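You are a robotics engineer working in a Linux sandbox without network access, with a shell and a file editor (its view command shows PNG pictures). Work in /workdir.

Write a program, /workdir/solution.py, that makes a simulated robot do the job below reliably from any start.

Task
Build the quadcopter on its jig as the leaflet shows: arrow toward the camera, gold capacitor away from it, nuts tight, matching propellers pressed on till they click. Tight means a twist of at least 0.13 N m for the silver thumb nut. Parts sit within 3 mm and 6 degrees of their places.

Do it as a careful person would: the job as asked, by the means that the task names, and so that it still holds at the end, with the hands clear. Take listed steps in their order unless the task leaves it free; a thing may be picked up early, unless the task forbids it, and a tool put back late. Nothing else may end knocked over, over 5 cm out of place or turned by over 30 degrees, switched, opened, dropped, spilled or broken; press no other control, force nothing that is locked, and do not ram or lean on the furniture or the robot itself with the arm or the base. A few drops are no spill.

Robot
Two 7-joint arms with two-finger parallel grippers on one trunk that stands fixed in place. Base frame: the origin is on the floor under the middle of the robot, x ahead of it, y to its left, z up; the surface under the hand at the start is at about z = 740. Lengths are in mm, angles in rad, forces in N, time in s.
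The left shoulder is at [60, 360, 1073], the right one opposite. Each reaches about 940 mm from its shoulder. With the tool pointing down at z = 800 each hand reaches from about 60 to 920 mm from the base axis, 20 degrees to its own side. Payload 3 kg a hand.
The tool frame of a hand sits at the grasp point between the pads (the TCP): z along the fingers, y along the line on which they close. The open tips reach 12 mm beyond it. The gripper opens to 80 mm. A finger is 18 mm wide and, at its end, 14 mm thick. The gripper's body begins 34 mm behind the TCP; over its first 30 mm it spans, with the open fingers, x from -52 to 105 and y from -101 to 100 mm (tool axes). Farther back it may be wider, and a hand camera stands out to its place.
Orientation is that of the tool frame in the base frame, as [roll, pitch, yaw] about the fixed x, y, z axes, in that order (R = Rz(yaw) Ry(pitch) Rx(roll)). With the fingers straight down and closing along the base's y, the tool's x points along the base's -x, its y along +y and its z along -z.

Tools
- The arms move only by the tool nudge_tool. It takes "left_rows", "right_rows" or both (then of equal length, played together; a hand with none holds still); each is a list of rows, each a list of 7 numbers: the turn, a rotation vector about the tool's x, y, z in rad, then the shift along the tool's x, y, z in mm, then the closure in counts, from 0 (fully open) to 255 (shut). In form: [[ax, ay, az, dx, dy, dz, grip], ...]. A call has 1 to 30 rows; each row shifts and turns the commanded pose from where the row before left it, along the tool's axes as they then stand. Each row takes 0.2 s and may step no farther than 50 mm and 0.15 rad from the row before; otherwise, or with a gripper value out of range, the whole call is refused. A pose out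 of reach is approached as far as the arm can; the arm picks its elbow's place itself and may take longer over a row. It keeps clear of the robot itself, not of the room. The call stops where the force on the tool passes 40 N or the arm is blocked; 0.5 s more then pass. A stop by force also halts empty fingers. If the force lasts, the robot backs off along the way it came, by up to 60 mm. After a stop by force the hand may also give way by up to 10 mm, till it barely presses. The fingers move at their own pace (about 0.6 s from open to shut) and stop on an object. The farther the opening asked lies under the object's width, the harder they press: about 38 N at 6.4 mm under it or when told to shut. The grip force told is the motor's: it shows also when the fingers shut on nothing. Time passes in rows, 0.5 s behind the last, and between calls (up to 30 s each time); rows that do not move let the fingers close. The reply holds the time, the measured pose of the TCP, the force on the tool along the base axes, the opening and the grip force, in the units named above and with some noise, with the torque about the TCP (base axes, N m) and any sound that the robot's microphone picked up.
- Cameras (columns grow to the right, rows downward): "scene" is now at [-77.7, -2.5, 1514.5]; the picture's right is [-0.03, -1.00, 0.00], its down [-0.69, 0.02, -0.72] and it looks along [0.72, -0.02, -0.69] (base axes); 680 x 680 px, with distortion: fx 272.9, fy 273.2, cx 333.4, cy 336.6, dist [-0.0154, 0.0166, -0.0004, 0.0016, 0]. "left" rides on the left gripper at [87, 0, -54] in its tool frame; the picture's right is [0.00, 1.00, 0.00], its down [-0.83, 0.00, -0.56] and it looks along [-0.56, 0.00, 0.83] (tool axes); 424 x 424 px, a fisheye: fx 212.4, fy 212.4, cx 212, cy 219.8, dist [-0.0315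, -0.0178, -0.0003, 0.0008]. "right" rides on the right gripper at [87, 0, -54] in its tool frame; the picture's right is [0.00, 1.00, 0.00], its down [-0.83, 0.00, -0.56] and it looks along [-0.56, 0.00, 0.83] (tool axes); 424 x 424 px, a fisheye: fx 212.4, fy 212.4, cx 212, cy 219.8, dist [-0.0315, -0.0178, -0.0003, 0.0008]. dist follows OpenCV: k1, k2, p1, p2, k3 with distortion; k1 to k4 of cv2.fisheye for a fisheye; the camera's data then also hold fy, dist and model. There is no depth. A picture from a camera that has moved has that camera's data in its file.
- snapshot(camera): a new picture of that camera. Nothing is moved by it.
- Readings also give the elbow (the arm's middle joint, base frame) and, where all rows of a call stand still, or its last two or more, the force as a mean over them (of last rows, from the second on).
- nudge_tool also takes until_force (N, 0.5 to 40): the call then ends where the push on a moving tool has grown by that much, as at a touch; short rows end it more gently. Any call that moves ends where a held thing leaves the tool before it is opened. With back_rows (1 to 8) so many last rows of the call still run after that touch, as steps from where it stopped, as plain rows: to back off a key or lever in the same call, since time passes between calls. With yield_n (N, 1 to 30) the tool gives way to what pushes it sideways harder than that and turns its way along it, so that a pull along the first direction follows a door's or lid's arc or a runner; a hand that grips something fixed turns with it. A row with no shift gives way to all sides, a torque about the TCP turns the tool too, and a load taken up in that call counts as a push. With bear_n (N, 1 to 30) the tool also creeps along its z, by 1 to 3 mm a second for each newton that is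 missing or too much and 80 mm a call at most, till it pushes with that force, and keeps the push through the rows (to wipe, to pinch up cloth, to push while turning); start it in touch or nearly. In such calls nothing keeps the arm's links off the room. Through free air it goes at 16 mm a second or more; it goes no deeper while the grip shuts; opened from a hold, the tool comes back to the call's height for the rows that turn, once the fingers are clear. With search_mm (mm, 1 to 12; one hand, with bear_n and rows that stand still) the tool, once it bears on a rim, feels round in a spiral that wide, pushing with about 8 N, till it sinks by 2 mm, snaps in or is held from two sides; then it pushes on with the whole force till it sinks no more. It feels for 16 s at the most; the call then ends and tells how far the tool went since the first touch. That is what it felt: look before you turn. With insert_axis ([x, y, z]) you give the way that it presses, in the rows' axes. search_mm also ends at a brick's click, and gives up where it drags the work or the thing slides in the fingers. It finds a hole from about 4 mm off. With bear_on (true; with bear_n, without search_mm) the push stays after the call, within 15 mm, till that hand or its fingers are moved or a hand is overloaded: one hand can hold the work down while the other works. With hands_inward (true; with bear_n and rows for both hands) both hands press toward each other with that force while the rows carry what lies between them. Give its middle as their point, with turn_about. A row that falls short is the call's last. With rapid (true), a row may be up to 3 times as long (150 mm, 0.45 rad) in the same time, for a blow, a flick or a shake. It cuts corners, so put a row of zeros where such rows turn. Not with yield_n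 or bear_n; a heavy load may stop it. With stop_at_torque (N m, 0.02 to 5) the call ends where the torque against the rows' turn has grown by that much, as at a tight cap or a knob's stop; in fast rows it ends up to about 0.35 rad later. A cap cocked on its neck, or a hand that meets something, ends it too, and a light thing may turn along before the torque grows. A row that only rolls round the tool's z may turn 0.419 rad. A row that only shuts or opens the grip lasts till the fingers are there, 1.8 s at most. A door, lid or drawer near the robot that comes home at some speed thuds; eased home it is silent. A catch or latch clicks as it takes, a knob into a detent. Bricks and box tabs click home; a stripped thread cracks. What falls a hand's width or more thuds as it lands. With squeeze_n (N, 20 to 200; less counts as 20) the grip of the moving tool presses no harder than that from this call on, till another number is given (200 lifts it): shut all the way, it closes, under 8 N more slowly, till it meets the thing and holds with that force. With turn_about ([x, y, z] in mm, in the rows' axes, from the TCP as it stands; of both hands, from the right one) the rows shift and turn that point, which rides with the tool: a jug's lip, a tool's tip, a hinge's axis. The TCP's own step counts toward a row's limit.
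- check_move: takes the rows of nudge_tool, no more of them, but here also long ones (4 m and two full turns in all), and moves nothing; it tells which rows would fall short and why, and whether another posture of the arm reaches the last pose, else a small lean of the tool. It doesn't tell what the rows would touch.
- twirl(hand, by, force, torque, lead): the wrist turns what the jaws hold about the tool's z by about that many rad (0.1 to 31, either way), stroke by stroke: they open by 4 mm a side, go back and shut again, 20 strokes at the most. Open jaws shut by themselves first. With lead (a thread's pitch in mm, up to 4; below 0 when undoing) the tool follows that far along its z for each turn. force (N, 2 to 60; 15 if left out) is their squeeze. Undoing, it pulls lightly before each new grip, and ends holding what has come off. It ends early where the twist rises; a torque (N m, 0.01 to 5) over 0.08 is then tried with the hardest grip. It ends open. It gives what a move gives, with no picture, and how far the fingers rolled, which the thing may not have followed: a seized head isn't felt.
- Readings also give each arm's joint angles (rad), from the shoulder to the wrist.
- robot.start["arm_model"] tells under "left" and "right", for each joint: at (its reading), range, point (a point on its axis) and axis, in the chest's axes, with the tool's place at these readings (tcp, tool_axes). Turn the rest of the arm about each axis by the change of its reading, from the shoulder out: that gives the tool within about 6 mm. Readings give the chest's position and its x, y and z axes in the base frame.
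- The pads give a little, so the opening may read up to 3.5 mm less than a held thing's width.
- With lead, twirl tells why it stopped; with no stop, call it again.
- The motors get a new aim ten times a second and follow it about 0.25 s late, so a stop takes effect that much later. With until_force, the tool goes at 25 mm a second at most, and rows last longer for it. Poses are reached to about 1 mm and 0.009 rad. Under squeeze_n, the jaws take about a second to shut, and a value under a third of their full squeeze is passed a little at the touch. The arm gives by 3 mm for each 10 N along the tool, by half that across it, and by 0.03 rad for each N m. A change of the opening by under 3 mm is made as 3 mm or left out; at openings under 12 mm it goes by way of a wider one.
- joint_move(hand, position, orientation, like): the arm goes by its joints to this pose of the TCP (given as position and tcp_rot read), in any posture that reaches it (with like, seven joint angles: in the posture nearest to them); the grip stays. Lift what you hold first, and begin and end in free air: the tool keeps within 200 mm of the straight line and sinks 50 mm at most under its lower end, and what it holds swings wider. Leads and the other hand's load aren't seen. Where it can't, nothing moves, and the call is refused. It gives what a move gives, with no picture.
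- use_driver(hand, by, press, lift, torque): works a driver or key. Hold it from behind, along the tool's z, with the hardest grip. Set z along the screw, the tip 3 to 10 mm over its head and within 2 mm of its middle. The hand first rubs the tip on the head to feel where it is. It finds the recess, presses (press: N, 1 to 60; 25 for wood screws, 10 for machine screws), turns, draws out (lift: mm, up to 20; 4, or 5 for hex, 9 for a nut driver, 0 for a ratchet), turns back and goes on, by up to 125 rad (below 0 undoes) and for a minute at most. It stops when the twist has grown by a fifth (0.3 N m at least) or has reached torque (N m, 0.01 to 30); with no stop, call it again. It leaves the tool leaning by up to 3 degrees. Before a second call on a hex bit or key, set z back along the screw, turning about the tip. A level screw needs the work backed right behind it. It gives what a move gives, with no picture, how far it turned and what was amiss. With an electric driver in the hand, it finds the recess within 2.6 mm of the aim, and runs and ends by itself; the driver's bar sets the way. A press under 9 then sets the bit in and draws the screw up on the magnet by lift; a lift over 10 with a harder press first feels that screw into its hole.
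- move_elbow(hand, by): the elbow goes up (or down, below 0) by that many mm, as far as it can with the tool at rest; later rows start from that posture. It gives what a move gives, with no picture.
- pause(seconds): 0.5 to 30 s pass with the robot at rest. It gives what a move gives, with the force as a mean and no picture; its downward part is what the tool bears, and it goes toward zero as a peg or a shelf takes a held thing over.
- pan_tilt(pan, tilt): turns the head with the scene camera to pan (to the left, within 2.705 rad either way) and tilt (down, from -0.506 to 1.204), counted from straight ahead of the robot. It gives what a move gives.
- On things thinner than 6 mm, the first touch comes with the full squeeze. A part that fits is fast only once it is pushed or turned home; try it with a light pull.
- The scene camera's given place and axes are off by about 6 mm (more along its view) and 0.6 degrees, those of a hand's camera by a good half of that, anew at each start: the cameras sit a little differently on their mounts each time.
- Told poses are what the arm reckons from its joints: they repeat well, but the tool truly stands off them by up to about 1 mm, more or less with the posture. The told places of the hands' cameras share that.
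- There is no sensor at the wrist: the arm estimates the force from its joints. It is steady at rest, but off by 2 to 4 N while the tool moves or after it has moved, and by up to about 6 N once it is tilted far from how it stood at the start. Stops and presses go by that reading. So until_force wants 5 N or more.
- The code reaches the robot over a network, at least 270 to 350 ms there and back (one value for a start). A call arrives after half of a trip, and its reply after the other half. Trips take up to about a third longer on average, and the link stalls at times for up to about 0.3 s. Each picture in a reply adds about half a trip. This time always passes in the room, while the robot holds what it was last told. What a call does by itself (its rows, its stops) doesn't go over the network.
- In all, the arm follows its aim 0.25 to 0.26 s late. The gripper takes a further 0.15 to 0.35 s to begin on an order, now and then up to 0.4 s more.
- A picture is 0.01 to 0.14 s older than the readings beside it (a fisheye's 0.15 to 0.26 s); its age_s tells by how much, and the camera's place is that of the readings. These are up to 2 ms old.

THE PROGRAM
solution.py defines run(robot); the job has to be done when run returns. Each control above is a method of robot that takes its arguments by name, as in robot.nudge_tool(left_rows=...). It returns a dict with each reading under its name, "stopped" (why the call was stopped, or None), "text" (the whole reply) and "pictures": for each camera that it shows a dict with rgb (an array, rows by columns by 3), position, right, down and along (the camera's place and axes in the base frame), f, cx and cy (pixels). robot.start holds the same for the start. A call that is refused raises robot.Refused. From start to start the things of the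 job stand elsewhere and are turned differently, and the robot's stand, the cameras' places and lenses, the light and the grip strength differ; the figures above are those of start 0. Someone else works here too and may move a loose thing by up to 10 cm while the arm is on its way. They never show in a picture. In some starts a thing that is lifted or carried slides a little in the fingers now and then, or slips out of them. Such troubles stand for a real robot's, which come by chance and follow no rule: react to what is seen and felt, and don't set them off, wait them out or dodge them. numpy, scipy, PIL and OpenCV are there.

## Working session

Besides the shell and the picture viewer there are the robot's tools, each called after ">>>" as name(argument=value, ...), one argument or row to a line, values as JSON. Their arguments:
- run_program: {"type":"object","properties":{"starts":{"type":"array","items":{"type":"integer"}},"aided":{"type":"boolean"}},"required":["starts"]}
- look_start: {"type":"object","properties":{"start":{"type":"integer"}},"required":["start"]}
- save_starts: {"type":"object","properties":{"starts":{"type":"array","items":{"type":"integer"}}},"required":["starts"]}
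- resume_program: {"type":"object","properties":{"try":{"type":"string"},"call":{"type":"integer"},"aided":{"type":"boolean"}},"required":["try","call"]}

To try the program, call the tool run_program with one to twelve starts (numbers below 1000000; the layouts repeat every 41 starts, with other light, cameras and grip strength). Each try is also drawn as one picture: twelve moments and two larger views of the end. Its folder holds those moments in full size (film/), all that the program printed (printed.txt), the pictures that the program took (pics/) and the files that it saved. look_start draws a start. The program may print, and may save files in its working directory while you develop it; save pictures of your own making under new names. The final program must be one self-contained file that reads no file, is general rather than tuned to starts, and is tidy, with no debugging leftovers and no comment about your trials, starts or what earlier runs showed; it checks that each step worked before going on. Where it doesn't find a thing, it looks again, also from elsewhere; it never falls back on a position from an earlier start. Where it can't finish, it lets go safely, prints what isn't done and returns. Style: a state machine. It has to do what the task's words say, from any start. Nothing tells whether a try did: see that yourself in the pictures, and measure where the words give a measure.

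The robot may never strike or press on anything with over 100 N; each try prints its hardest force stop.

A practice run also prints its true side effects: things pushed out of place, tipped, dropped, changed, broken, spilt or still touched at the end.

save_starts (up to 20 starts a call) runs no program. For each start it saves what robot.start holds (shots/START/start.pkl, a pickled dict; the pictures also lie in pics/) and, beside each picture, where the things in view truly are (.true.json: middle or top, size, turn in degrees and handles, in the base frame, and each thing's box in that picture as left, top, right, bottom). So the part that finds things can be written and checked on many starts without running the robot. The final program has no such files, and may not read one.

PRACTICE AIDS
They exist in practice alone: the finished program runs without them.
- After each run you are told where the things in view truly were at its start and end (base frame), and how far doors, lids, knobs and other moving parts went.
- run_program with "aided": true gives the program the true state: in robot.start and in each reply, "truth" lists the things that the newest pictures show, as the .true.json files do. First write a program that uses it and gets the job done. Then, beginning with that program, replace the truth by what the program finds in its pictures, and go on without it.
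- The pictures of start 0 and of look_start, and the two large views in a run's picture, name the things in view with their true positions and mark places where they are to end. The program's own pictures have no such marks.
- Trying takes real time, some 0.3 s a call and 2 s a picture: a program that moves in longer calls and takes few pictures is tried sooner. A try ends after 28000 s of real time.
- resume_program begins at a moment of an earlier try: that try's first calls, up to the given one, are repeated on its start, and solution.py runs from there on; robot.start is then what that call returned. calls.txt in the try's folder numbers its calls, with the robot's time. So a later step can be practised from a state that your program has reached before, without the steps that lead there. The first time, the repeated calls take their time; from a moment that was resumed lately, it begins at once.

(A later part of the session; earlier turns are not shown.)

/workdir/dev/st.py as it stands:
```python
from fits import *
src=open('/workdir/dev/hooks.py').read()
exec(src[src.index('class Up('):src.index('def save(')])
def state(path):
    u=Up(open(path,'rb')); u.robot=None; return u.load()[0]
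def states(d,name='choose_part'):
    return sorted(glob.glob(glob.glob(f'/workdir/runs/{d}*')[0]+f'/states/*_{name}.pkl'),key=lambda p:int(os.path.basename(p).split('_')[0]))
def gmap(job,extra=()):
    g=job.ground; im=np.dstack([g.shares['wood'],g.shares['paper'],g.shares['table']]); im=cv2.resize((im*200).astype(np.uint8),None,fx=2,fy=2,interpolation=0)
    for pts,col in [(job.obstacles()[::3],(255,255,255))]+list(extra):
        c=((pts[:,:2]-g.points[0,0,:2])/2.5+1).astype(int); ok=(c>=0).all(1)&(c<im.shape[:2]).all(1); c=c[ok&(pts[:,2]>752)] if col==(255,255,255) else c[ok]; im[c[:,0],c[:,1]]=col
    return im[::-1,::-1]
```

```bash
cd /workdir && cat src/d_hand.py src/e_plan.py dev/hooks.py
```

```text
# ---------------------------------------------------------------- moving

ARM_LENGTH, WRIST_BACK, WRIST_OUT = 719.0, 207.0, 88.0
TWIST_RANGE = np.radians([-203, 105])
PLAY = np.array([0.55] * 3 + [0.005] * 3)       # how far the tool may rest from its commanded pose
SHUT, OPEN = 0.0, 80.0


def tool_pose(position, heading, lean=0.0):
    """Fingers down and the camera looking along heading; lean swings the finger tips that way."""
    return flat(*position, heading) @ spin((0, np.pi - lean, 0))


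def looking_at(target, heading, lean, distance):
    """The tool's pose from which its camera has the target in view, clear of the fingers."""
    sight = np.array([-np.sin(0.42), 0, np.cos(0.42)])
    return tool_pose(target, heading, lean) @ pose(-distance * sight - MOUNT[:3, 3])


def heading_of(tool):
    return float(np.arctan2(-tool[0, 1], tool[1, 1]))


class Dropped(Exception):
    """The part has slipped out of the fingers."""


class Hand:
    """One arm with its gripper and camera."""

    def __init__(self, robot, side):
        self.robot, self.side = robot, side
        self.sign = 1 if side == "left" else -1
        self.shoulder = np.add(robot.start["chest position"], robot.start["arm_model"][side]["point"][0])
        self.home = list(robot.start[f"{side}_joint angles"])
        self.mount = MOUNT
        self.opening = OPEN
        self.load = 0           # the width of what it holds
        self.heard = ""
        self.aim = np.eye(4)
        self._read(robot.start)
        self.aim = self.tool

    def _read(self, reply):
        turn = Rotation.from_euler("xyz", reply[f"{self.side}_tcp_rot"]).as_matrix()
        self.tool = pose(reply[f"{self.side}_position"], turn)
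        self.gap, self.joints = reply[f"{self.side}_finger_gap"], reply[f"{self.side}_joint angles"]
        self.force = np.array(reply[f"{self.side}_force"])
        self.heard += reply.get("heard") or ""
        self.aim = self.tool @ step(np.clip(step_of(inv(self.tool) @ self.aim), -PLAY, PLAY))
        return reply

    def _shoulder_from(self, tools):
        return np.einsum("...ji,...j->i...", tools[..., :3, :3], self.shoulder - tools[..., :3, 3])

    def twist(self, tools):
        """The last joint's angle with the tool at these poses."""
        x, y, _ = self._shoulder_from(tools)
        middle = TWIST_RANGE.mean()
        return wrap(np.arctan2(self.sign * y, x) - middle) + middle

    def spare_reach(self, tools):
        """How many mm the arm could still stretch at these poses (below 0: it doesn't get there)."""
        x, y, z = self._shoulder_from(tools)
        allowed = (np.abs(self.twist(tools) - TWIST_RANGE.mean()) < np.ptp(TWIST_RANGE) / 2)
        allowed &= self.sign * tools[..., 1, 3] > -280
        return np.where(allowed, ARM_LENGTH - np.hypot(np.hypot(x, y) - WRIST_OUT, z + WRIST_BACK), -1)

    def _parts(self, tool):
        """A pose as position, heading and tilt, with the heading counted the way the wrist can turn."""
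        x, y, _ = tool[:3, 3] - self.shoulder
        about = np.arctan2(y, x) + self.sign * self.twist(tool)
        heading = about + wrap(heading_of(tool) - about)
        return np.concatenate([tool[:3, 3], [heading], step_of(inv(tool_pose((0, 0, 0), heading)) @ tool)[3:]])

    def _play(self, poses, **options):
        """Send the rows that lead through these poses; tells whether nothing held the tool up."""
        grip = round(255 * (1 - self.opening / OPEN))
        for first in range(0, len(poses), 30):
            chain = [self.aim] + poses[first:first + 30]
            rows = [[*map(float, np.roll(step_of(inv(a) @ b), 3)), grip] for a, b in zip(chain, chain[1:])]
            self.aim = chain[-1]
            reply = self._read(self.robot.nudge_tool(**{f"{self.side}_rows": rows}, **options))
            if self.load and (self.gap < self.load - 6 or "left the tool" in (reply["stopped"] or "")):
                raise Dropped
            if reply["stopped"] or self.off(chain[-1]) > 10:
                return False
        return True

    def move(self, *goals, pace=40.0, **options):
        """Go straight from goal to goal, at most pace mm a row."""
        poses, start = [], self._parts(self.aim)
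        for goal in goals:
            end = self._parts(goal)
            turn = abs(end[3] - start[3]) + length(end[4:] - start[4:])
            rows = int(max(length(end[:3] - start[:3]) / pace, turn / 0.125)) + 1
            poses += [tool_pose(part[:3], part[3]) @ spin(part[4:]) for part in np.linspace(start, end, rows + 1)[1:]]
            start = end
        return self._play(poses, **options)

    def stay(self, rows=1, **options):
        return self._play([self.aim] * rows, **options)

    def off(self, goal):
        """How far the tool is from a pose, in units of its play."""
        return np.abs(step_of(inv(self.tool) @ goal) / PLAY).max()

    def settle(self, goal):
        """Take up what is left of the way to the goal; tells whether the tool is there."""
        for _ in range(3):
            if self.off(goal) < 1.15:
                break
            self.move(goal)
        return self.off(goal) < 3

    def travel(self, goal, height, pace=40.0):
        """Go up to that height, across on the robot's side of the work, and down to the goal."""
        def over(tool, radius=np.inf):
            out = tool[:2, 3] - self.shoulder[:2]
            spot = self.shoulder[:2] + out * min(1, radius / length(out))
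            return pose((*spot, max(height, tool[2, 3])), tool[:3, :3])

        way = [over(self.aim), over(goal), goal]
        if abs(self._parts(goal)[3] - self._parts(self.aim)[3]) > 0.3 or length((goal - self.aim)[:2, 3]) > 120:
            way[1:1] = [over(self.aim, 730), over(goal, 730)]
        return self.move(*way, pace=pace) and self.settle(goal)

    def unwind(self):
        """Put the elbow back over the shoulder if it has wandered far; the tool has to be well clear of everything."""
        if abs(self.joints[2]) > 1:
            turn = Rotation.from_matrix(self.tool[:3, :3]).as_euler("xyz")
            with suppress(self.robot.Refused):
                self._read(self.robot.joint_move(hand=self.side, position=self.tool[:3, 3].tolist(),
                                                 orientation=turn.tolist(), like=self.home))

    def set_fingers(self, opening):
        self.opening, self.load = opening, 0
        return self.stay(2)

    def twirl(self, **options):
        """Tells how far the fingers rolled, and whether they met the torque asked for."""
        reply = self._read(self.robot.twirl(hand=self.side, **options))
        self.opening, self.load = self.gap, 0
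        return reply["fingers rolled"], "torque asked" in (reply["stopped"] or "")

    def look(self):
        return View(self.robot.snapshot(camera=self.side)["pictures"][self.side], self.gap, self.mount)


# ---------------------------------------------------------------- choosing a grip

FINGER_ROOMS = {13.0: 0, 6.0: 2.5}      # how much wider than a part the fingers open, and at what cost
LEANS = (0, 4, -4, 8, -8, 12, -12, 16, -16, 21, -21, 26, -26, 31, -31, 36, -36, 40, -40, -45, -50, -55)


@dataclass(eq=False)
class Grip:
    """A way to hold a kind of part."""
    tool: np.ndarray            # the tool's pose in the part's frame
    width: float
    opening: float
    cost: float


@dataclass(eq=False)
class Move:
    """A hand takes a part at one pose of its tool and lets go of it at another."""
    hand: Hand
    grip: Grip
    pick: np.ndarray
    put: np.ndarray
    cost: float
    aside: bool = False         # the part goes to a rest on the table, to be taken anew


@lru_cache(maxsize=None)
def grips(kind):
    found = []
    for hold in kind.holds:
        for heading, lean, room in itertools.product(hold.headings, LEANS, FINGER_ROOMS):
            angle = np.radians(lean)
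            tips = (hold.along, 0, hold.depth + 9 * abs(np.sin(angle)) + 4 * np.cos(angle))
            cost = (hold.cost + FINGER_ROOMS[room] + abs(lean) / 6 + (lean / 20) ** 2
                    + abs(wrap(heading - hold.headings[0], 180)) / 15)
            tool = tool_pose(tips, np.radians(heading), angle) @ pose((0, 0, -8))
            found.append(Grip(tool, hold.width, hold.width + room, cost))
    return sorted(found, key=lambda grip: grip.cost)


@dataclass(eq=False)
class Surroundings:
    """What a hand has to keep clear of."""
    points: np.ndarray
    table: float
    mishaps: list               # poses of the tool that didn't work out

    def near(self, point, lowest):
        close = (length(self.points[:, :2] - point[:2]) < 270) & (self.points[:, 2] > lowest - 12)
        return Surroundings(self.points[close], self.table, self.mishaps)

    def clearance(self, tool, narrow, wide):
        """How much room the hand has at this pose. All but the finger tips needs a margin on top."""
        local, least = apply(inv(tool), self.points), 30.0
        for solid in hand_hull(narrow, wide):
            near = local[((local - solid.middle) ** 2).sum(1) < (solid.radius + least) ** 2]
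            room = solid.gap(near).min(initial=99)
            if solid.stuff != "pad":
                room = min(room, apply(tool, solid.corners)[:, 2].min() - self.table) - 2
            least = min(least, room)
        return least

    def misgiving(self, tool):
        return sum(10 * np.exp(-length(step_of(inv(tool) @ other) / ([8] * 3 + [0.4] * 3)) ** 2)
                   for other in self.mishaps)


class Station:
    """A place of a part, and how the hands can hold it there."""

    def __init__(self, kind, place, surroundings, cost=0.0):
        self.cost, self.stances = cost, {}
        self.surroundings = surroundings.near(place[:3, 3], apply(place, kind.frame)[:, 2].min())
        tilt, options = tilt_of(place), [(0, place)]
        if tilt > 0.02:
            # The fingers need not match a fallen part exactly: they right it as they close, or the table does.
            if not kind.period:
                place = kind.like(place, flat(0, 0, 0, np.arctan2(place[1, 2], place[0, 2])) @ spin((0, tilt, 0)))
            options = [(20 * angle + lift, raised(righted(place, kind.middle, min(angle / tilt, 1)), lift))
                       for angle in (0, 0.2, 0.4) for lift in (0, 2.5, 5)]
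        self.costs, self.places = map(np.array, zip(*[(extra, one @ turn) for extra, one in options
                                                      for turn in kind.turns()]))

    def stance(self, hand, grip):
        """The cost and the tool's pose of the best way for this hand to have this grip here (None: there is none)."""
        if (hand, grip) not in self.stances:
            self.stances[hand, grip] = self._best_stance(hand, grip)
        return self.stances[hand, grip]

    def cheapest(self, choices):
        """The least that any of these hands and grips costs here."""
        least = np.inf
        for hand, grip in choices:
            stance = grip.cost < least and self.stance(hand, grip)
            least = min(least, grip.cost + stance[0]) if stance else least
        return least

    def _best_stance(self, hand, grip):
        tools = self.places @ grip.tool
        spare, twist = hand.spare_reach(tools), hand.twist(tools)
        lean, roll, down, height = tools[:, 2].T
        tips = height + 12 * down - 9 * np.abs(lean) - (grip.opening / 2 + 15.5) * np.abs(roll)
        cramped = np.maximum(np.maximum(twist - TWIST_RANGE[1] + 0.4, TWIST_RANGE[0] + 0.3 - twist), 0)
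        costs = self.costs + 30 / np.maximum(spare, 1) + 0.35 * np.abs(twist) + 3 * cramped + 8 * np.abs(roll)
        possible = (spare > 2.5) & (down < -0.5) & (np.abs(roll) < 0.6) & (tips > self.surroundings.table + 0.3)
        best = None
        for number in sorted(np.flatnonzero(possible), key=costs.__getitem__):
            if best and costs[number] >= best[0]:
                break
            room = self.surroundings.clearance(tools[number], grip.width, grip.opening)
            if room > 0.8:
                cost = costs[number] + max(0, 4 / room - 0.5) + self.surroundings.misgiving(tools[number])
                best = (cost, tools[number]) if not best or cost < best[0] else best
        return best


def link(start, end, choices, limit):
    """The cheapest move from one station to another that costs less than the limit."""
    best = None
    for hand, grip in choices:
        if grip.cost >= limit:
            break
        pick = start.stance(hand, grip)
        put = pick and grip.cost + pick[0] < limit and end.stance(hand, grip)
        if put and grip.cost + pick[0] + put[0] < limit:
            best = Move(hand, grip, pick[1], put[1], grip.cost + pick[0] + put[0])
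            limit = best.cost
    return best


def plan(choices, source, seat, rests, straight):
    """The next move of a part: to its seat if it may go straight there, or to one of the rests (cheapest first)."""
    best = link(source, seat, choices, 60) if straight else None
    taking, fitting = source.cheapest(choices), seat.cheapest(choices)
    for rest in rests:
        limit = (best.cost if best else 90) - rest.cost
        if limit < taking + fitting + 3:
            break
        first = link(source, rest, choices, limit - fitting)
        second = first and link(seat, rest, choices, limit - first.cost)
        if second:
            best = Move(first.hand, first.grip, first.pick, first.put, first.cost + second.cost + rest.cost, True)
    return best




# ======== development hooks
import pickle, time, os, sys, builtins
np.set_printoptions(precision=2, suppress=True, linewidth=200)
CFG = dict(stop=None, resume=None, skip=[], only=None)
#CFG#
_LOG = open('log.txt', 'w')
def dbg(*a):
    builtins.print(*a, file=_LOG, flush=True)
def print(*a):
    dbg('   PRINT', *a); builtins.print(*a)
def fmt(m):
    v = step_of(m); return np.r_[v[:3], np.degrees(v[3:])]
class Spy:
    def __init__(s, robot):
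        s.r = robot; s.start = robot.start; s.n = CFG.get('call0', 0); s.truth = robot.start.get('truth'); s.pics = []
    def __getattr__(s, name):
        f = getattr(s.r, name)
        if not callable(f) or isinstance(f, type): return f
        def call(**k):
            r = f(**k); s.n += 1
            if 'truth' in r: s.truth = r['truth']
            if name == 'snapshot':
                s.last = (s.n, r['pictures'][k['camera']])
                return r
            side = k.get('hand') or ('left' if 'left_rows' in k else 'right')
            extra = {a: b for a, b in r.items() if a not in ('text', 'pictures', 'truth', 'clock', 'chest position', 'chest axes', 'head pan, tilt', 'arm_model') and not a.startswith(('left_', 'right_')) and 'joints allow' not in a and b is not None}
            opts = {a: b for a, b in k.items() if not a.endswith('_rows')}
            extra.pop('stops so far', None)
            q = r.get(side + '_joint angles')
            if q and (abs(q[2]) > 1.1 or q[1] < 0) and s.n > 3: extra['q'] = q
            if opts or extra or CFG.get('verbose') or _NOW[0] in ('press_home', 'turn_arm'):
                dbg(f'   #{s.n} t{r.get("clock")} {name} {opts} -> p{r.get(side+"_position")} F{r.get(side+"_force")} M{r.get(side+"_moment")} g{r.get(side+"_finger_gap")}/{r.get(side+"_gripper_force")}', {a: str(b)[:(60 if 'as much as was asked' in str(b) else 400)] for a, b in extra.items()})
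            return r
        return call
_refine = refine
def refine(views, place, solids, others, spreads, axes=None, reaches=(6, 4, 2.5, 2)):
    out, agreed = _refine(views, place, solids, others, spreads, axes, reaches)
    name = [k.name for k in KINDS + [JIG] if k.solids is solids] or ['frame']
    dbg('   refine', name, [getattr(v, 'n', 0) for v in views], 'd', fmt(inv(place) @ out), 'at', fmt(out)[[0, 1, 2, 5]], f'tilt {np.degrees(tilt_of(out)):.0f} agreed {agreed:.2f}')
    _FITS.append(dict(views=[(getattr(v, 'n', 0), v.camera, v.tool, getattr(v, 'gap', 80)) for v in views], place=place, out=out, kind=name, spreads=spreads, agreed=agreed, axes=axes,
                      others=[(p, [k.name for k in KINDS + [JIG] if k.solids is s]) for p, s in others]))
    return out, agreed
_FITS = []; _NOW = ['']
_look = Hand.look
def look(self):
    v = _look(self); v.n = self.robot.last[0]; v.gap = self.gap
    _VIEWS.append((v.n, self.side, self.gap, self.mount, self.robot.truth))
    return v
_VIEWS = []
Hand.look = look
_RNG = np.random.default_rng(CFG.get('seed', int(time.time() * 1e3) % 100000 + os.getpid()))
_DROP = dict(arm=False, done=set())
_play = Hand._play
def play(self, poses, **options):
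    if _DROP['arm'] and len(poses) > 4:
        _DROP['arm'] = False
        k = int(_RNG.integers(2, min(len(poses), 25)))
        chain = [self.aim] + poses[:k + 3]
        rows = [[*map(float, np.roll(step_of(inv(a) @ b), 3)), 255 if i < k else 60] for i, (a, b) in enumerate(zip(chain, chain[1:]))]
        rows += [[0] * 6 + [60]] * 2
        self.aim = chain[-1]
        self._read(self.robot.nudge_tool(**{f'{self.side}_rows': rows}))
        self.opening = self.gap
        dbg(f'   INDUCED DROP at row {k} of {len(poses)}', poses[min(k + 1, len(poses) - 1)][:3, 3])
        raise Dropped
    return _play(self, poses, **options)
Hand._play = play
_twirl = Hand.twirl
def twirl(self, **options):
    if CFG.get('notwirl'):
        self.set_fingers(30); return 0.1, True
    def nuts():
        self.look(); return [(t['centre'][2], t['yaw']) for t in self.robot.truth or [] if 'nut' in t['name'] and length(np.subtract(t['centre'], self.tool[:3, 3])) < 25]
    before = nuts() if self.load and self.robot.truth else ''
    out = _twirl(self, **options)
    if self.robot.truth: dbg('   NUT', before, out, nuts())
    return out
Hand.twirl = twirl
class Pk(pickle.Pickler):
    def persistent_id(s, o):
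        if isinstance(o, Kind): return ('kind', o.name)
        if isinstance(o, Spy): return ('robot',)
        if isinstance(o, type) and o.__name__ in ('Job', 'Hand', 'Thing', 'Step', 'Ground', 'Move', 'Grip', 'View', 'Solid', 'Hold'): return ('class', o.__name__)
class Up(pickle.Unpickler):
    def persistent_load(s, i):
        if i[0] == 'kind': return [k for k in KINDS + [JIG] if k.name == i[1]][0]
        if i[0] == 'robot': return s.robot
        return globals()[i[1]]
def save(job, state, path):
    with open(path, 'wb') as f: Pk(f).dump((job, state))
def run(robot):
    spy = Spy(robot); t0 = time.time()
    if CFG['resume']:
        u = Up(open(CFG['resume'], 'rb')); u.robot = spy; job, name = u.load(); state = getattr(job, name)
        exec(CFG.get('patch', ''))
    else:
        job = Job(spy); state = job.find_jig
    os.makedirs('states', exist_ok=True)
    try:
        while state:
            name = _NOW[0] = state.__name__
            dbg(f'[{spy.n}] {name} {job.step.name if job.step else ""} ({time.time()-t0:.0f}s cpu {time.process_time():.0f})')
            if name in ('align', 'insert', 'tighten', 'press_home', 'choose_part', 'search', 'recover', 'inspect', 'survey', 'measure_part', 'true_up', 'run_down') or not job.step: save(job, name, f'states/{spy.n}_{name}.pkl')
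            if CFG['stop'] and eval(CFG['stop']): return
            if name == 'carry' and CFG.get('drop') and job.step.name not in _DROP['done']:
                _DROP['done'].add(job.step.name); _DROP['arm'] = bool(eval(CFG['drop']))
            try:
                state = state()
            except Dropped:
                dbg('   DROPPED', job.step.name, name, job.hand.tool[:3, 3]); state = job.recover
            except robot.Refused as e:
                print('REFUSED', e); state = None
            if CFG.get('second') and state and state.__name__ == 'next_step' and all(s.part for s in job.steps if s.kind is NUT):
                CFG['second'] = False
                for s in job.steps:
                    if s.kind is NUT: job.loose.append(s.part); s.part, s.fast = None, False
            if name == 'true_up':
                dbg('   crooked', [(fmt(t.place)[:2], round(o, 1)) for t, o in job.crooked])
                if job.robot.truth: dbg('   TRUTH', [(t['name'][:6], t['centre'][:2], t['yaw']) for t in job.robot.truth if 'arm' in t['name'] or 'plate' in t['name']])
            if name == 'calibrate':
                for h in job.hands: dbg('   mount', fmt(inv(MOUNT) @ h.mount))
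                dbg('   jig', fmt(job.jig.place))
            if name in ('survey', 'search'):
                for t in job.loose:
                    if name == 'survey' or t.kind is job.step.kind: dbg('   ', t.kind.name, fmt(t.place)[[0, 1, 2, 5]], f'tilt {np.degrees(tilt_of(t.place)):.0f}')
                if CFG['only'] and name == 'survey': job.steps = [s for s in job.steps if any(o in s.name for o in CFG['only'])]
            if name == 'choose_part' and state and state.__name__ == 'measure_part':
                m = job.move; dbg('   plan', m.hand.side, 'grip', fmt(inv(tool_pose((0,0,0),0)) @ m.grip.tool), f'open {m.grip.opening - m.grip.width:.0f} cost {m.cost:.1f}', f'ASIDE {m.put[:3,3]}' if m.aside else '', f'twist {np.degrees(m.hand.twist(m.pick)):.0f} spare {m.hand.spare_reach(m.pick):.0f}')
            if name == 'grasp' and job.hand.load: dbg('   held', fmt(job.held @ job.move.grip.tool), 'gap', job.hand.gap)
            if name in ('align', 'insert', 'press_home') and job.hand.load and job.held is not None and job.seat is not None: dbg('   part vs seat', fmt(inv(job.thing.kind.like(job.seat, job.hand.tool @ job.held)) @ job.hand.tool @ job.held), 'held', fmt(job.held @ job.move.grip.tool))
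        dbg(f'[{spy.n}] finish')
        job.finish()
    finally:
        pickle.dump((_FITS, _VIEWS), open('fits.pkl', 'wb'))
```

```bash
cd /workdir && cat dev/lg.sh; wc -l runs/024_start53/log.txt; grep -n "true_up\|crooked\|TRUTH\|turn_arm\|NUT\|PRINT\|run_down\|tighten" runs/024_start53/log.txt | cut -c1-260
```

```text
#!/bin/bash
# usage: lg.sh run from to [maxlines]
awk -v a=$2 -v b=$3 'match($0,/^\[[0-9]+\]/){n=substr($0,2,RLENGTH-2)+0} n>=a&&n<=b' /workdir/runs/$1/log.txt | grep -vE "^\[[0-9]+\] (take_stock|next_step)" | sed -E -e "s/'hand': //; s/ M\[[^]]*\]//; s/nudge_tool //; s/'until_force'/uf/; s/ \([0-9]+s cpu [0-9]+\)//; s/, 'stopped in row.*//; s/stopped in row ([0-9]+) \((left|right) hand\): the force on the tool/r\1/; s/ t[0-9.]+ / /; s/ +/ /g; s/, 'insert_axis[^}]*//" | cut -c1-${W:-170} | head -${4:-60}
489 runs/024_start53/log.txt
31:[341] run_down far left nut (33s cpu 2)
33:   NUT [(814.0, -146.0)] (19.548, False) [(812.0, 177.0)]
35:   NUT  (18.274, False) [(809.0, 176.0)]
37:   NUT  (6.283, False) [(809.0, 174.0)]
74:[381] run_down far right nut (341s cpu 4)
76:   NUT [(814.0, -172.0)] (20.246, False) [(812.0, 112.0)]
78:   NUT  (18.134, False) [(809.0, 146.0)]
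80:   NUT  (5.725, False) [(809.0, 144.0)]
117:[424] run_down near right nut (608s cpu 5)
119:   NUT [] (17.802, False) []
121:   NUT  (18.85, False) []
123:   NUT  (1.641, False) []
125:   NUT  (4.451, False) []
162:[475] run_down near left nut (885s cpu 7)
164:   NUT [(814.0, -166.0)] (19.373, False) [(812.0, 163.0)]
166:   NUT  (18.274, False) [(809.0, 155.0)]
168:   NUT  (6.458, False) [(809.0, 152.0)]
174:[485] true_up far right propeller (1109s cpu 7)
180:   crooked [(array([837.08,  88.43]), np.float64(2.8)), (array([664.64,  90.61]), np.float64(-2.2))]
181:   TRUTH [('orange', [698.0, 55.0], 133.0), ('green ', [695.0, -53.0], -136.0), ('orange', [803.0, -54.0], -45.0), ('green ', [803.0, 54.0], 46.0), ('top pl', [750.0, 0.0], -91.0)]
182:[497] turn_arm far right propeller (1118s cpu 8)
195:[509] turn_arm far right propeller (1136s cpu 8)
212:[525] true_up far right propeller (1161s cpu 9)
218:   crooked [(array([837.07,  88.41]), np.float64(3.0)), (array([664.66,  90.82]), np.float64(-1.9))]
219:   TRUTH [('orange', [698.0, 55.0], 133.0), ('green ', [695.0, -53.0], -136.0), ('orange', [803.0, -54.0], -45.0), ('green ', [803.0, 54.0], 46.0), ('top pl', [750.0, 0.0], -91.0)]
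220:[536] turn_arm far right propeller (1169s cpu 10)
232:[547] turn_arm far right propeller (1187s cpu 10)
248:[562] true_up far right propeller (1217s cpu 10)
254:   crooked [(array([837.17,  88.35]), np.float64(2.7)), (array([664.67,  90.86]), np.float64(-2.3))]
255:   TRUTH [('orange', [698.0, 55.0], 133.0), ('green ', [695.0, -53.0], -136.0), ('orange', [803.0, -54.0], -45.0), ('green ', [803.0, 54.0], 46.0), ('top pl', [750.0, 0.0], -91.0)]
256:[574] turn_arm far right propeller (1225s cpu 11)
269:[586] turn_arm far right propeller (1243s cpu 11)
286:[602] true_up far right propeller (1267s cpu 11)
292:   crooked [(array([837.19,  88.18]), np.float64(2.9)), (array([664.68,  90.92]), np.float64(-2.1))]
293:   TRUTH [('orange', [698.0, 55.0], 133.0), ('green ', [695.0, -53.0], -136.0), ('orange', [803.0, -54.0], -45.0), ('green ', [803.0, 54.0], 46.0), ('top pl', [750.0, 0.0], -91.0)]
294:[610] turn_arm far right propeller (1274s cpu 12)
309:[624] turn_arm far right propeller (1293s cpu 12)
323:[637] true_up far right propeller (1315s cpu 12)
329:   crooked [(array([837.12,  88.22]), np.float64(2.8)), (array([664.66,  90.93]), np.float64(-2.1))]
330:   TRUTH [('orange', [698.0, 55.0], 133.0), ('green ', [695.0, -53.0], -136.0), ('orange', [803.0, -54.0], -45.0), ('green ', [803.0, 54.0], 46.0), ('top pl', [750.0, 0.0], -91.0)]
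331:[644] turn_arm far right propeller (1321s cpu 13)
348:[660] turn_arm far right propeller (1340s cpu 13)
368:[679] true_up far right propeller (1373s cpu 14)
374:   crooked [(array([837.27,  88.32]), np.float64(2.9)), (array([664.58,  90.83]), np.float64(-2.1))]
375:   TRUTH [('orange', [698.0, 55.0], 133.0), ('green ', [695.0, -53.0], -136.0), ('orange', [803.0, -54.0], -45.0), ('green ', [803.0, 54.0], 46.0), ('top pl', [750.0, 0.0], -91.0)]
386:[701] tighten far left nut (1389s cpu 15)
388:   NUT [(809.0, 175.0)] (0.017, True) [(809.0, 173.0)]
390:   NUT  (0.506, True) [(809.0, 172.0)]
392:   NUT  (1.204, False) [(809.0, 169.0)]
407:[727] tighten far right nut (1465s cpu 16)
409:   NUT [(809.0, 145.0)] (0.384, True) [(809.0, 144.0)]
411:   NUT  (0.506, True) [(809.0, 143.0)]
413:   NUT  (1.204, False) [(809.0, 142.0)]
428:[749] tighten near right nut (1552s cpu 17)
430:   NUT [] (0.017, True) []
432:   NUT  (0.524, True) []
434:   NUT  (1.204, False) []
449:[773] tighten near left nut (1628s cpu 17)
451:   NUT [(809.0, 153.0)] (0.035, True) [(809.0, 152.0)]
453:   NUT  (0.035, True) []
455:   NUT  (1.204, False) []
461:[783] true_up far right propeller (1693s cpu 18)
467:   crooked [(array([837.35,  88.48]), np.float64(-1.8))]
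468:   TRUTH [('orange', [698.0, 55.0], 133.0), ('green ', [695.0, -53.0], -136.0), ('orange', [803.0, -54.0], -45.0), ('green ', [803.0, 54.0], 46.0), ('top pl', [750.0, 0.0], -91.0)]
469:[793] turn_arm far right propeller (1701s cpu 19)
480:[803] true_up far right propeller (1721s cpu 19)
486:   crooked []
487:   TRUTH [('orange', [698.0, 55.0], 133.0), ('green ', [696.0, -53.0], -136.0), ('orange', [804.0, -53.0], -45.0), ('green ', [803.0, 54.0], 46.0), ('top pl', [750.0, 0.0], -90.0)]
```

```bash
cd /workdir && export OMP_NUM_THREADS=1 && cat dev/t_arms.py && for r in 020_start53 020_start54 020_start73 020_start75 017_start44 017_start46; do echo == $r; python3 dev/t_arms.py $r 2>&1 | tail -22; done
```

```text
from st import *
import re
for d in sys.argv[1:]:
    R=Run(d); last={}
    marks=[(int(m.group(1)),m.group(2)) for m in re.finditer(r'^\[(\d+)\] (\w+ [^(]*)',open(R.d+'/log.txt').read(),re.M)]
    print('==',d)
    for n,side,gap,mount,truth in R.views:
        out=[]
        for t in truth or []:
            c=np.array(t['centre'])-(750,0,0)
            if 'motor arm' in t['name'] and abs(length(c[:2])-76)<5 and c[2]<782: key='a'
            elif 'prop' in t['name'] and abs(length(c[:2])-125)<5 and 790<c[2]<800: key='p'
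            elif 'plate' in t['name'] and length(c[:2])<5 and c[2]<808: key='plate'
            elif 'base' in t['name']: key='base'
            else: continue
            if key in 'ap': key+={(1,1):'FL',(1,-1):'FR',(-1,-1):'NR',(-1,1):'NL'}[tuple(np.sign(c[:2]).astype(int))]
            val=(int(wrap(t['yaw']-45,90)),) if key[0]=='a' else (int(c[0]),int(c[1])) if key[:2]!='pl' and key!='base' else (int(c[0]),int(c[1]),int(wrap(t['yaw'],90)))
            if last.get(key)!=val: out.append(f'{key}{val}'); last[key]=val
        if out: print(n,[m[1] for m in marks if m[0]<n][-1],*out)
== 020_start53
406 tighten far right nut  aNL(-3,) aNR(0,) aFR(0,) aFL(0,) plate(0, 0, -1)
432 inspect near right nut  aNL(-2,) aFR(1,) aFL(1,) plate(0, 0, 0)
445 tighten near right nut  aFL(0,)
449 tighten near right nut  aNL(-1,) aFL(1,) plate(0, 1, 0)
451 tighten near right nut  aNL(-2,) aNR(-1,) aFR(0,) aFL(0,) plate(0, 0, -1)
477 inspect near left nut  aNR(0,) aFR(1,) plate(0, 0, 0)
494 tighten near left nut  aNL(-1,) aFL(1,) plate(0, 1, 0)
496 tighten near left nut  aNL(-2,) aFL(0,) plate(0, 0, 0)
498 tighten near left nut  aFR(0,)
500 tighten near left nut  aNR(-1,) plate(0, 0, -1)
502 tighten near left nut  aNL(-3,)
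518 tighten far left nut  aNL(-2,)
520 tighten far left nut  aNL(-3,)
542 tighten far right nut  aNL(-2,)
548 tighten far right nut  aNL(-3,)
564 tighten near right nut  aNL(-2,) aNR(0,)
568 tighten near right nut  aNR(-1,)
592 tighten near left nut  aNL(-3,)
647 inspect far right propeller  aNL(-2,) aNR(0,) aFR(1,) plate(0, 0, 0) pFR(89, -88)
681 inspect near right propeller  aFL(1,) pFR(89, -87) pNR(-88, -89)
717 inspect near left propeller  aFL(0,) pNL(-86, 90)
753 inspect far left propeller  plate(0, 1, 0) pNL(-85, 91) pFL(88, 88) pFR(89, -88) pNR(-89, -88)
== 020_start54
312 tighten far left nut  aFR(2,) aFL(-1,) plate(0, -1, 0)
314 tighten far left nut  aFL(-2,) plate(0, 1, 0)
316 tighten far left nut  aFL(-1,) plate(1, 0, 0)
318 tighten far left nut  aNL(-1,) aFR(1,) aFL(-2,) plate(0, 0, -1)
320 tighten far left nut  aFR(2,) plate(1, 0, 0)
345 inspect far right nut  plate(0, 0, 0)
359 tighten far right nut  aFR(1,) plate(1, 0, -1)
363 tighten far right nut  aNR(-1,) plate(0, 0, -1)
365 tighten far right nut  aNL(-2,)
391 inspect near right nut  aNL(-1,) aNR(0,) aFR(2,) plate(0, 0, 0)
400 tighten near right nut  plate(1, 0, 0)
402 tighten near right nut  aFL(-1,)
404 tighten near right nut  aNL(0,)
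406 tighten near right nut  aNL(-1,) aFR(1,) aFL(-2,) plate(1, 0, -1)
408 tighten near right nut  aNR(-1,) plate(0, 0, -1)
447 inspect near left nut  aNL(0,) aNR(0,) aFR(2,) plate(0, 0, 0)
467 tighten near left nut  aFL(-1,)
471 tighten near left nut  aNL(-1,) aNR(-1,) aFR(1,) aFL(-2,) plate(0, 0, -1)
646 inspect far right propeller  pFR(89, -88)
686 inspect near right propeller  pNR(-90, -88)
719 inspect near left propeller  pNL(-87, 89) pFR(89, -87)
756 inspect far left propeller  aNR(0,) pFL(91, 85) pNR(-89, -88)
== 020_start73
142 inspect near left motor arm  aNL(0,)
278 inspect top plate  plate(1, 0, 0)
357 tighten far left nut  aFR(-1,) plate(0, 0, 0)
359 tighten far left nut  aNR(1,) aFR(0,)
361 tighten far left nut  aNL(-1,) aFL(-1,) plate(0, 0, -1)
363 tighten far left nut  aFR(-1,)
399 tighten far right nut  aFR(0,)
401 tighten far right nut  aFR(-1,)
403 tighten far right nut  aNR(0,)
405 tighten far right nut  aNL(0,) aNR(1,) aFL(0,) plate(-1, 0, 0)
407 tighten far right nut  aNL(-1,) aNR(0,) aFR(-2,) aFL(-1,) plate(0, 0, -1)
431 inspect near right nut  aFR(-1,) aFL(0,)
447 tighten near right nut  aNL(0,) plate(0, 0, 0)
451 tighten near right nut  aNL(1,) aNR(1,) aFR(0,) aFL(1,) plate(0, 0, 1)
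453 tighten near right nut  aNL(0,) aNR(0,) aFR(-1,) aFL(0,) plate(0, 0, 0)
455 tighten near right nut  aNL(-1,) aFR(-2,) aFL(-1,) plate(0, 0, -1)
496 tighten near left nut  aNL(0,) aFR(-1,) aFL(0,) plate(-1, 0, 0)
500 tighten near left nut  aNL(-1,) aFR(-2,) aFL(-1,) plate(0, 0, -1)
646 inspect far right propeller  pFR(86, -91)
682 inspect near right propeller  aFR(-1,) pFR(86, -90) pNR(-89, -88)
712 inspect near left propeller  aFR(-2,) pNL(-87, 89)
751 inspect far left propeller  pNL(-87, 90) pFL(90, 86) pFR(86, -91)
== 020_start75
== 020_start75
89 inspect far left motor arm  aFL(0,)
128 inspect far right motor arm  aFR(0,)
150 inspect near right motor arm  aNR(0,)
171 inspect near left motor arm  aNL(0,)
414 align near right sleeve  aNR(1,)
598 search near right sleeve  aNR(2,)
== 017_start44
78 inspect far left motor arm  aNR(0,)
97 inspect far right motor arm  aNL(0,)
115 inspect near right motor arm  aFL(0,)
155 inspect near left motor arm  aFR(0,)
287 inspect top plate  plate(1, 0, 0)
319 inspect far left nut  aFR(-1,) aNR(-2,) plate(0, 0, -1)
341 inspect far right nut  aFR(0,) aNL(1,) aNR(-1,) plate(0, 0, 0)
352 inspect far right nut  aNL(0,) aNR(-2,)
371 inspect near right nut  aNL(1,) aNR(-1,)
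392 search near right nut  aNL(0,) aNR(-2,) plate(0, 0, -1)
465 inspect near right nut  aFR(1,) aFL(1,) aNL(1,) aNR(-1,) plate(0, 0, 0)
505 inspect near left nut  aFR(0,)
515 inspect near left nut  aFL(0,) aNL(0,) aNR(-2,) plate(0, 0, -1)
545 inspect far right propeller  aNR(-1,) plate(0, 0, 0) pNL(-89, 88)
573 align near right propeller  aNR(-2,) pNL(-88, 88)
592 measure_part near right propeller  aNR(-1,)
616 align near right propeller  aNR(-2,) pNL(-89, 88)
637 measure_part near right propeller  plate(0, 0, -1) pNL(-88, 88)
671 inspect near right propeller  pFL(89, 88)
777 align near left propeller  aFR(2,) aFL(2,) aNL(2,) aNR(0,) plate(0, 0, 1) pNL(-91, 85) pFL(87, 91)
844 measure_part near left propeller  aFR(1,) aFL(1,) aNL(1,) aNR(-1,) pNL(-90, 86) pFL(87, 90)
869 align near left propeller  plate(0, 0, 0) pNL(-89, 87) pFL(88, 89)
== 017_start46
165 inspect near left motor arm  aFR(0,)
322 inspect top plate  plate(1, 0, 0)
338 inspect far left nut  aFL(-1,) plate(0, -1, 0)
349 inspect far left nut  aNL(1,) plate(-1, 0, 0)
377 inspect far right nut  aFL(0,) plate(0, 0, 0)
402 inspect near right nut  plate(-1, -1, 0)
418 inspect near right nut  aFR(-1,) aFL(-1,) aNL(0,) aNR(-1,) plate(0, 0, -1)
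449 inspect near left nut  aFR(0,) aFL(0,) aNL(1,) aNR(0,) plate(-1, -1, 0)
483 inspect far right propeller  plate(0, -1, 0) pNL(-89, 87)
508 align near right propeller  aNL(0,) plate(0, 0, 0) pNL(-88, 88)
528 measure_part near right propeller  aFL(-1,) aNR(-1,)
554 align near right propeller  aFR(-1,) plate(0, -1, -1)
573 measure_part near right propeller  aFR(0,) aFL(0,) aNR(0,) plate(-1, -1, 0) pNL(-89, 87)
596 align near right propeller  aFR(-1,) aFL(-1,) aNR(-1,) plate(0, 0, -1) pNL(-88, 88)
614 measure_part near right propeller  pNL(-88, 89)
636 inspect near right propeller  aFR(0,) aFL(0,) aNR(0,) plate(0, 0, 0) pNL(-89, 88) pFL(90, 89)
681 align near left propeller  aNL(1,) plate(0, -1, 0) pNL(-89, 86) pFL(89, 89)
698 measure_part near left propeller  aFR(-1,) aFL(-1,) aNL(0,) aNR(-1,) plate(0, 0, -1) pNL(-88, 89) pFL(90, 87)
721 align near left propeller  plate(0, -1, -1) pNL(-88, 88)
742 measure_part near left propeller  aFR(1,) aFL(1,) aNL(1,) aNR(1,) plate(0, 0, 1) pNL(-90, 86) pFL(88, 90)
768 inspect near left propeller  aFR(0,) aFL(0,) aNR(0,) plate(0, -1, 0) pFR(89, -89) pNL(-89, 87) pFL(89, 88)
799 inspect far left propeller  aFR(1,) aFL(1,) aNR(1,) plate(0, -1, 1) pFR(89, -87) pNR(-87, -89) pNL(-90, 86) pFL(88, 89)
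```

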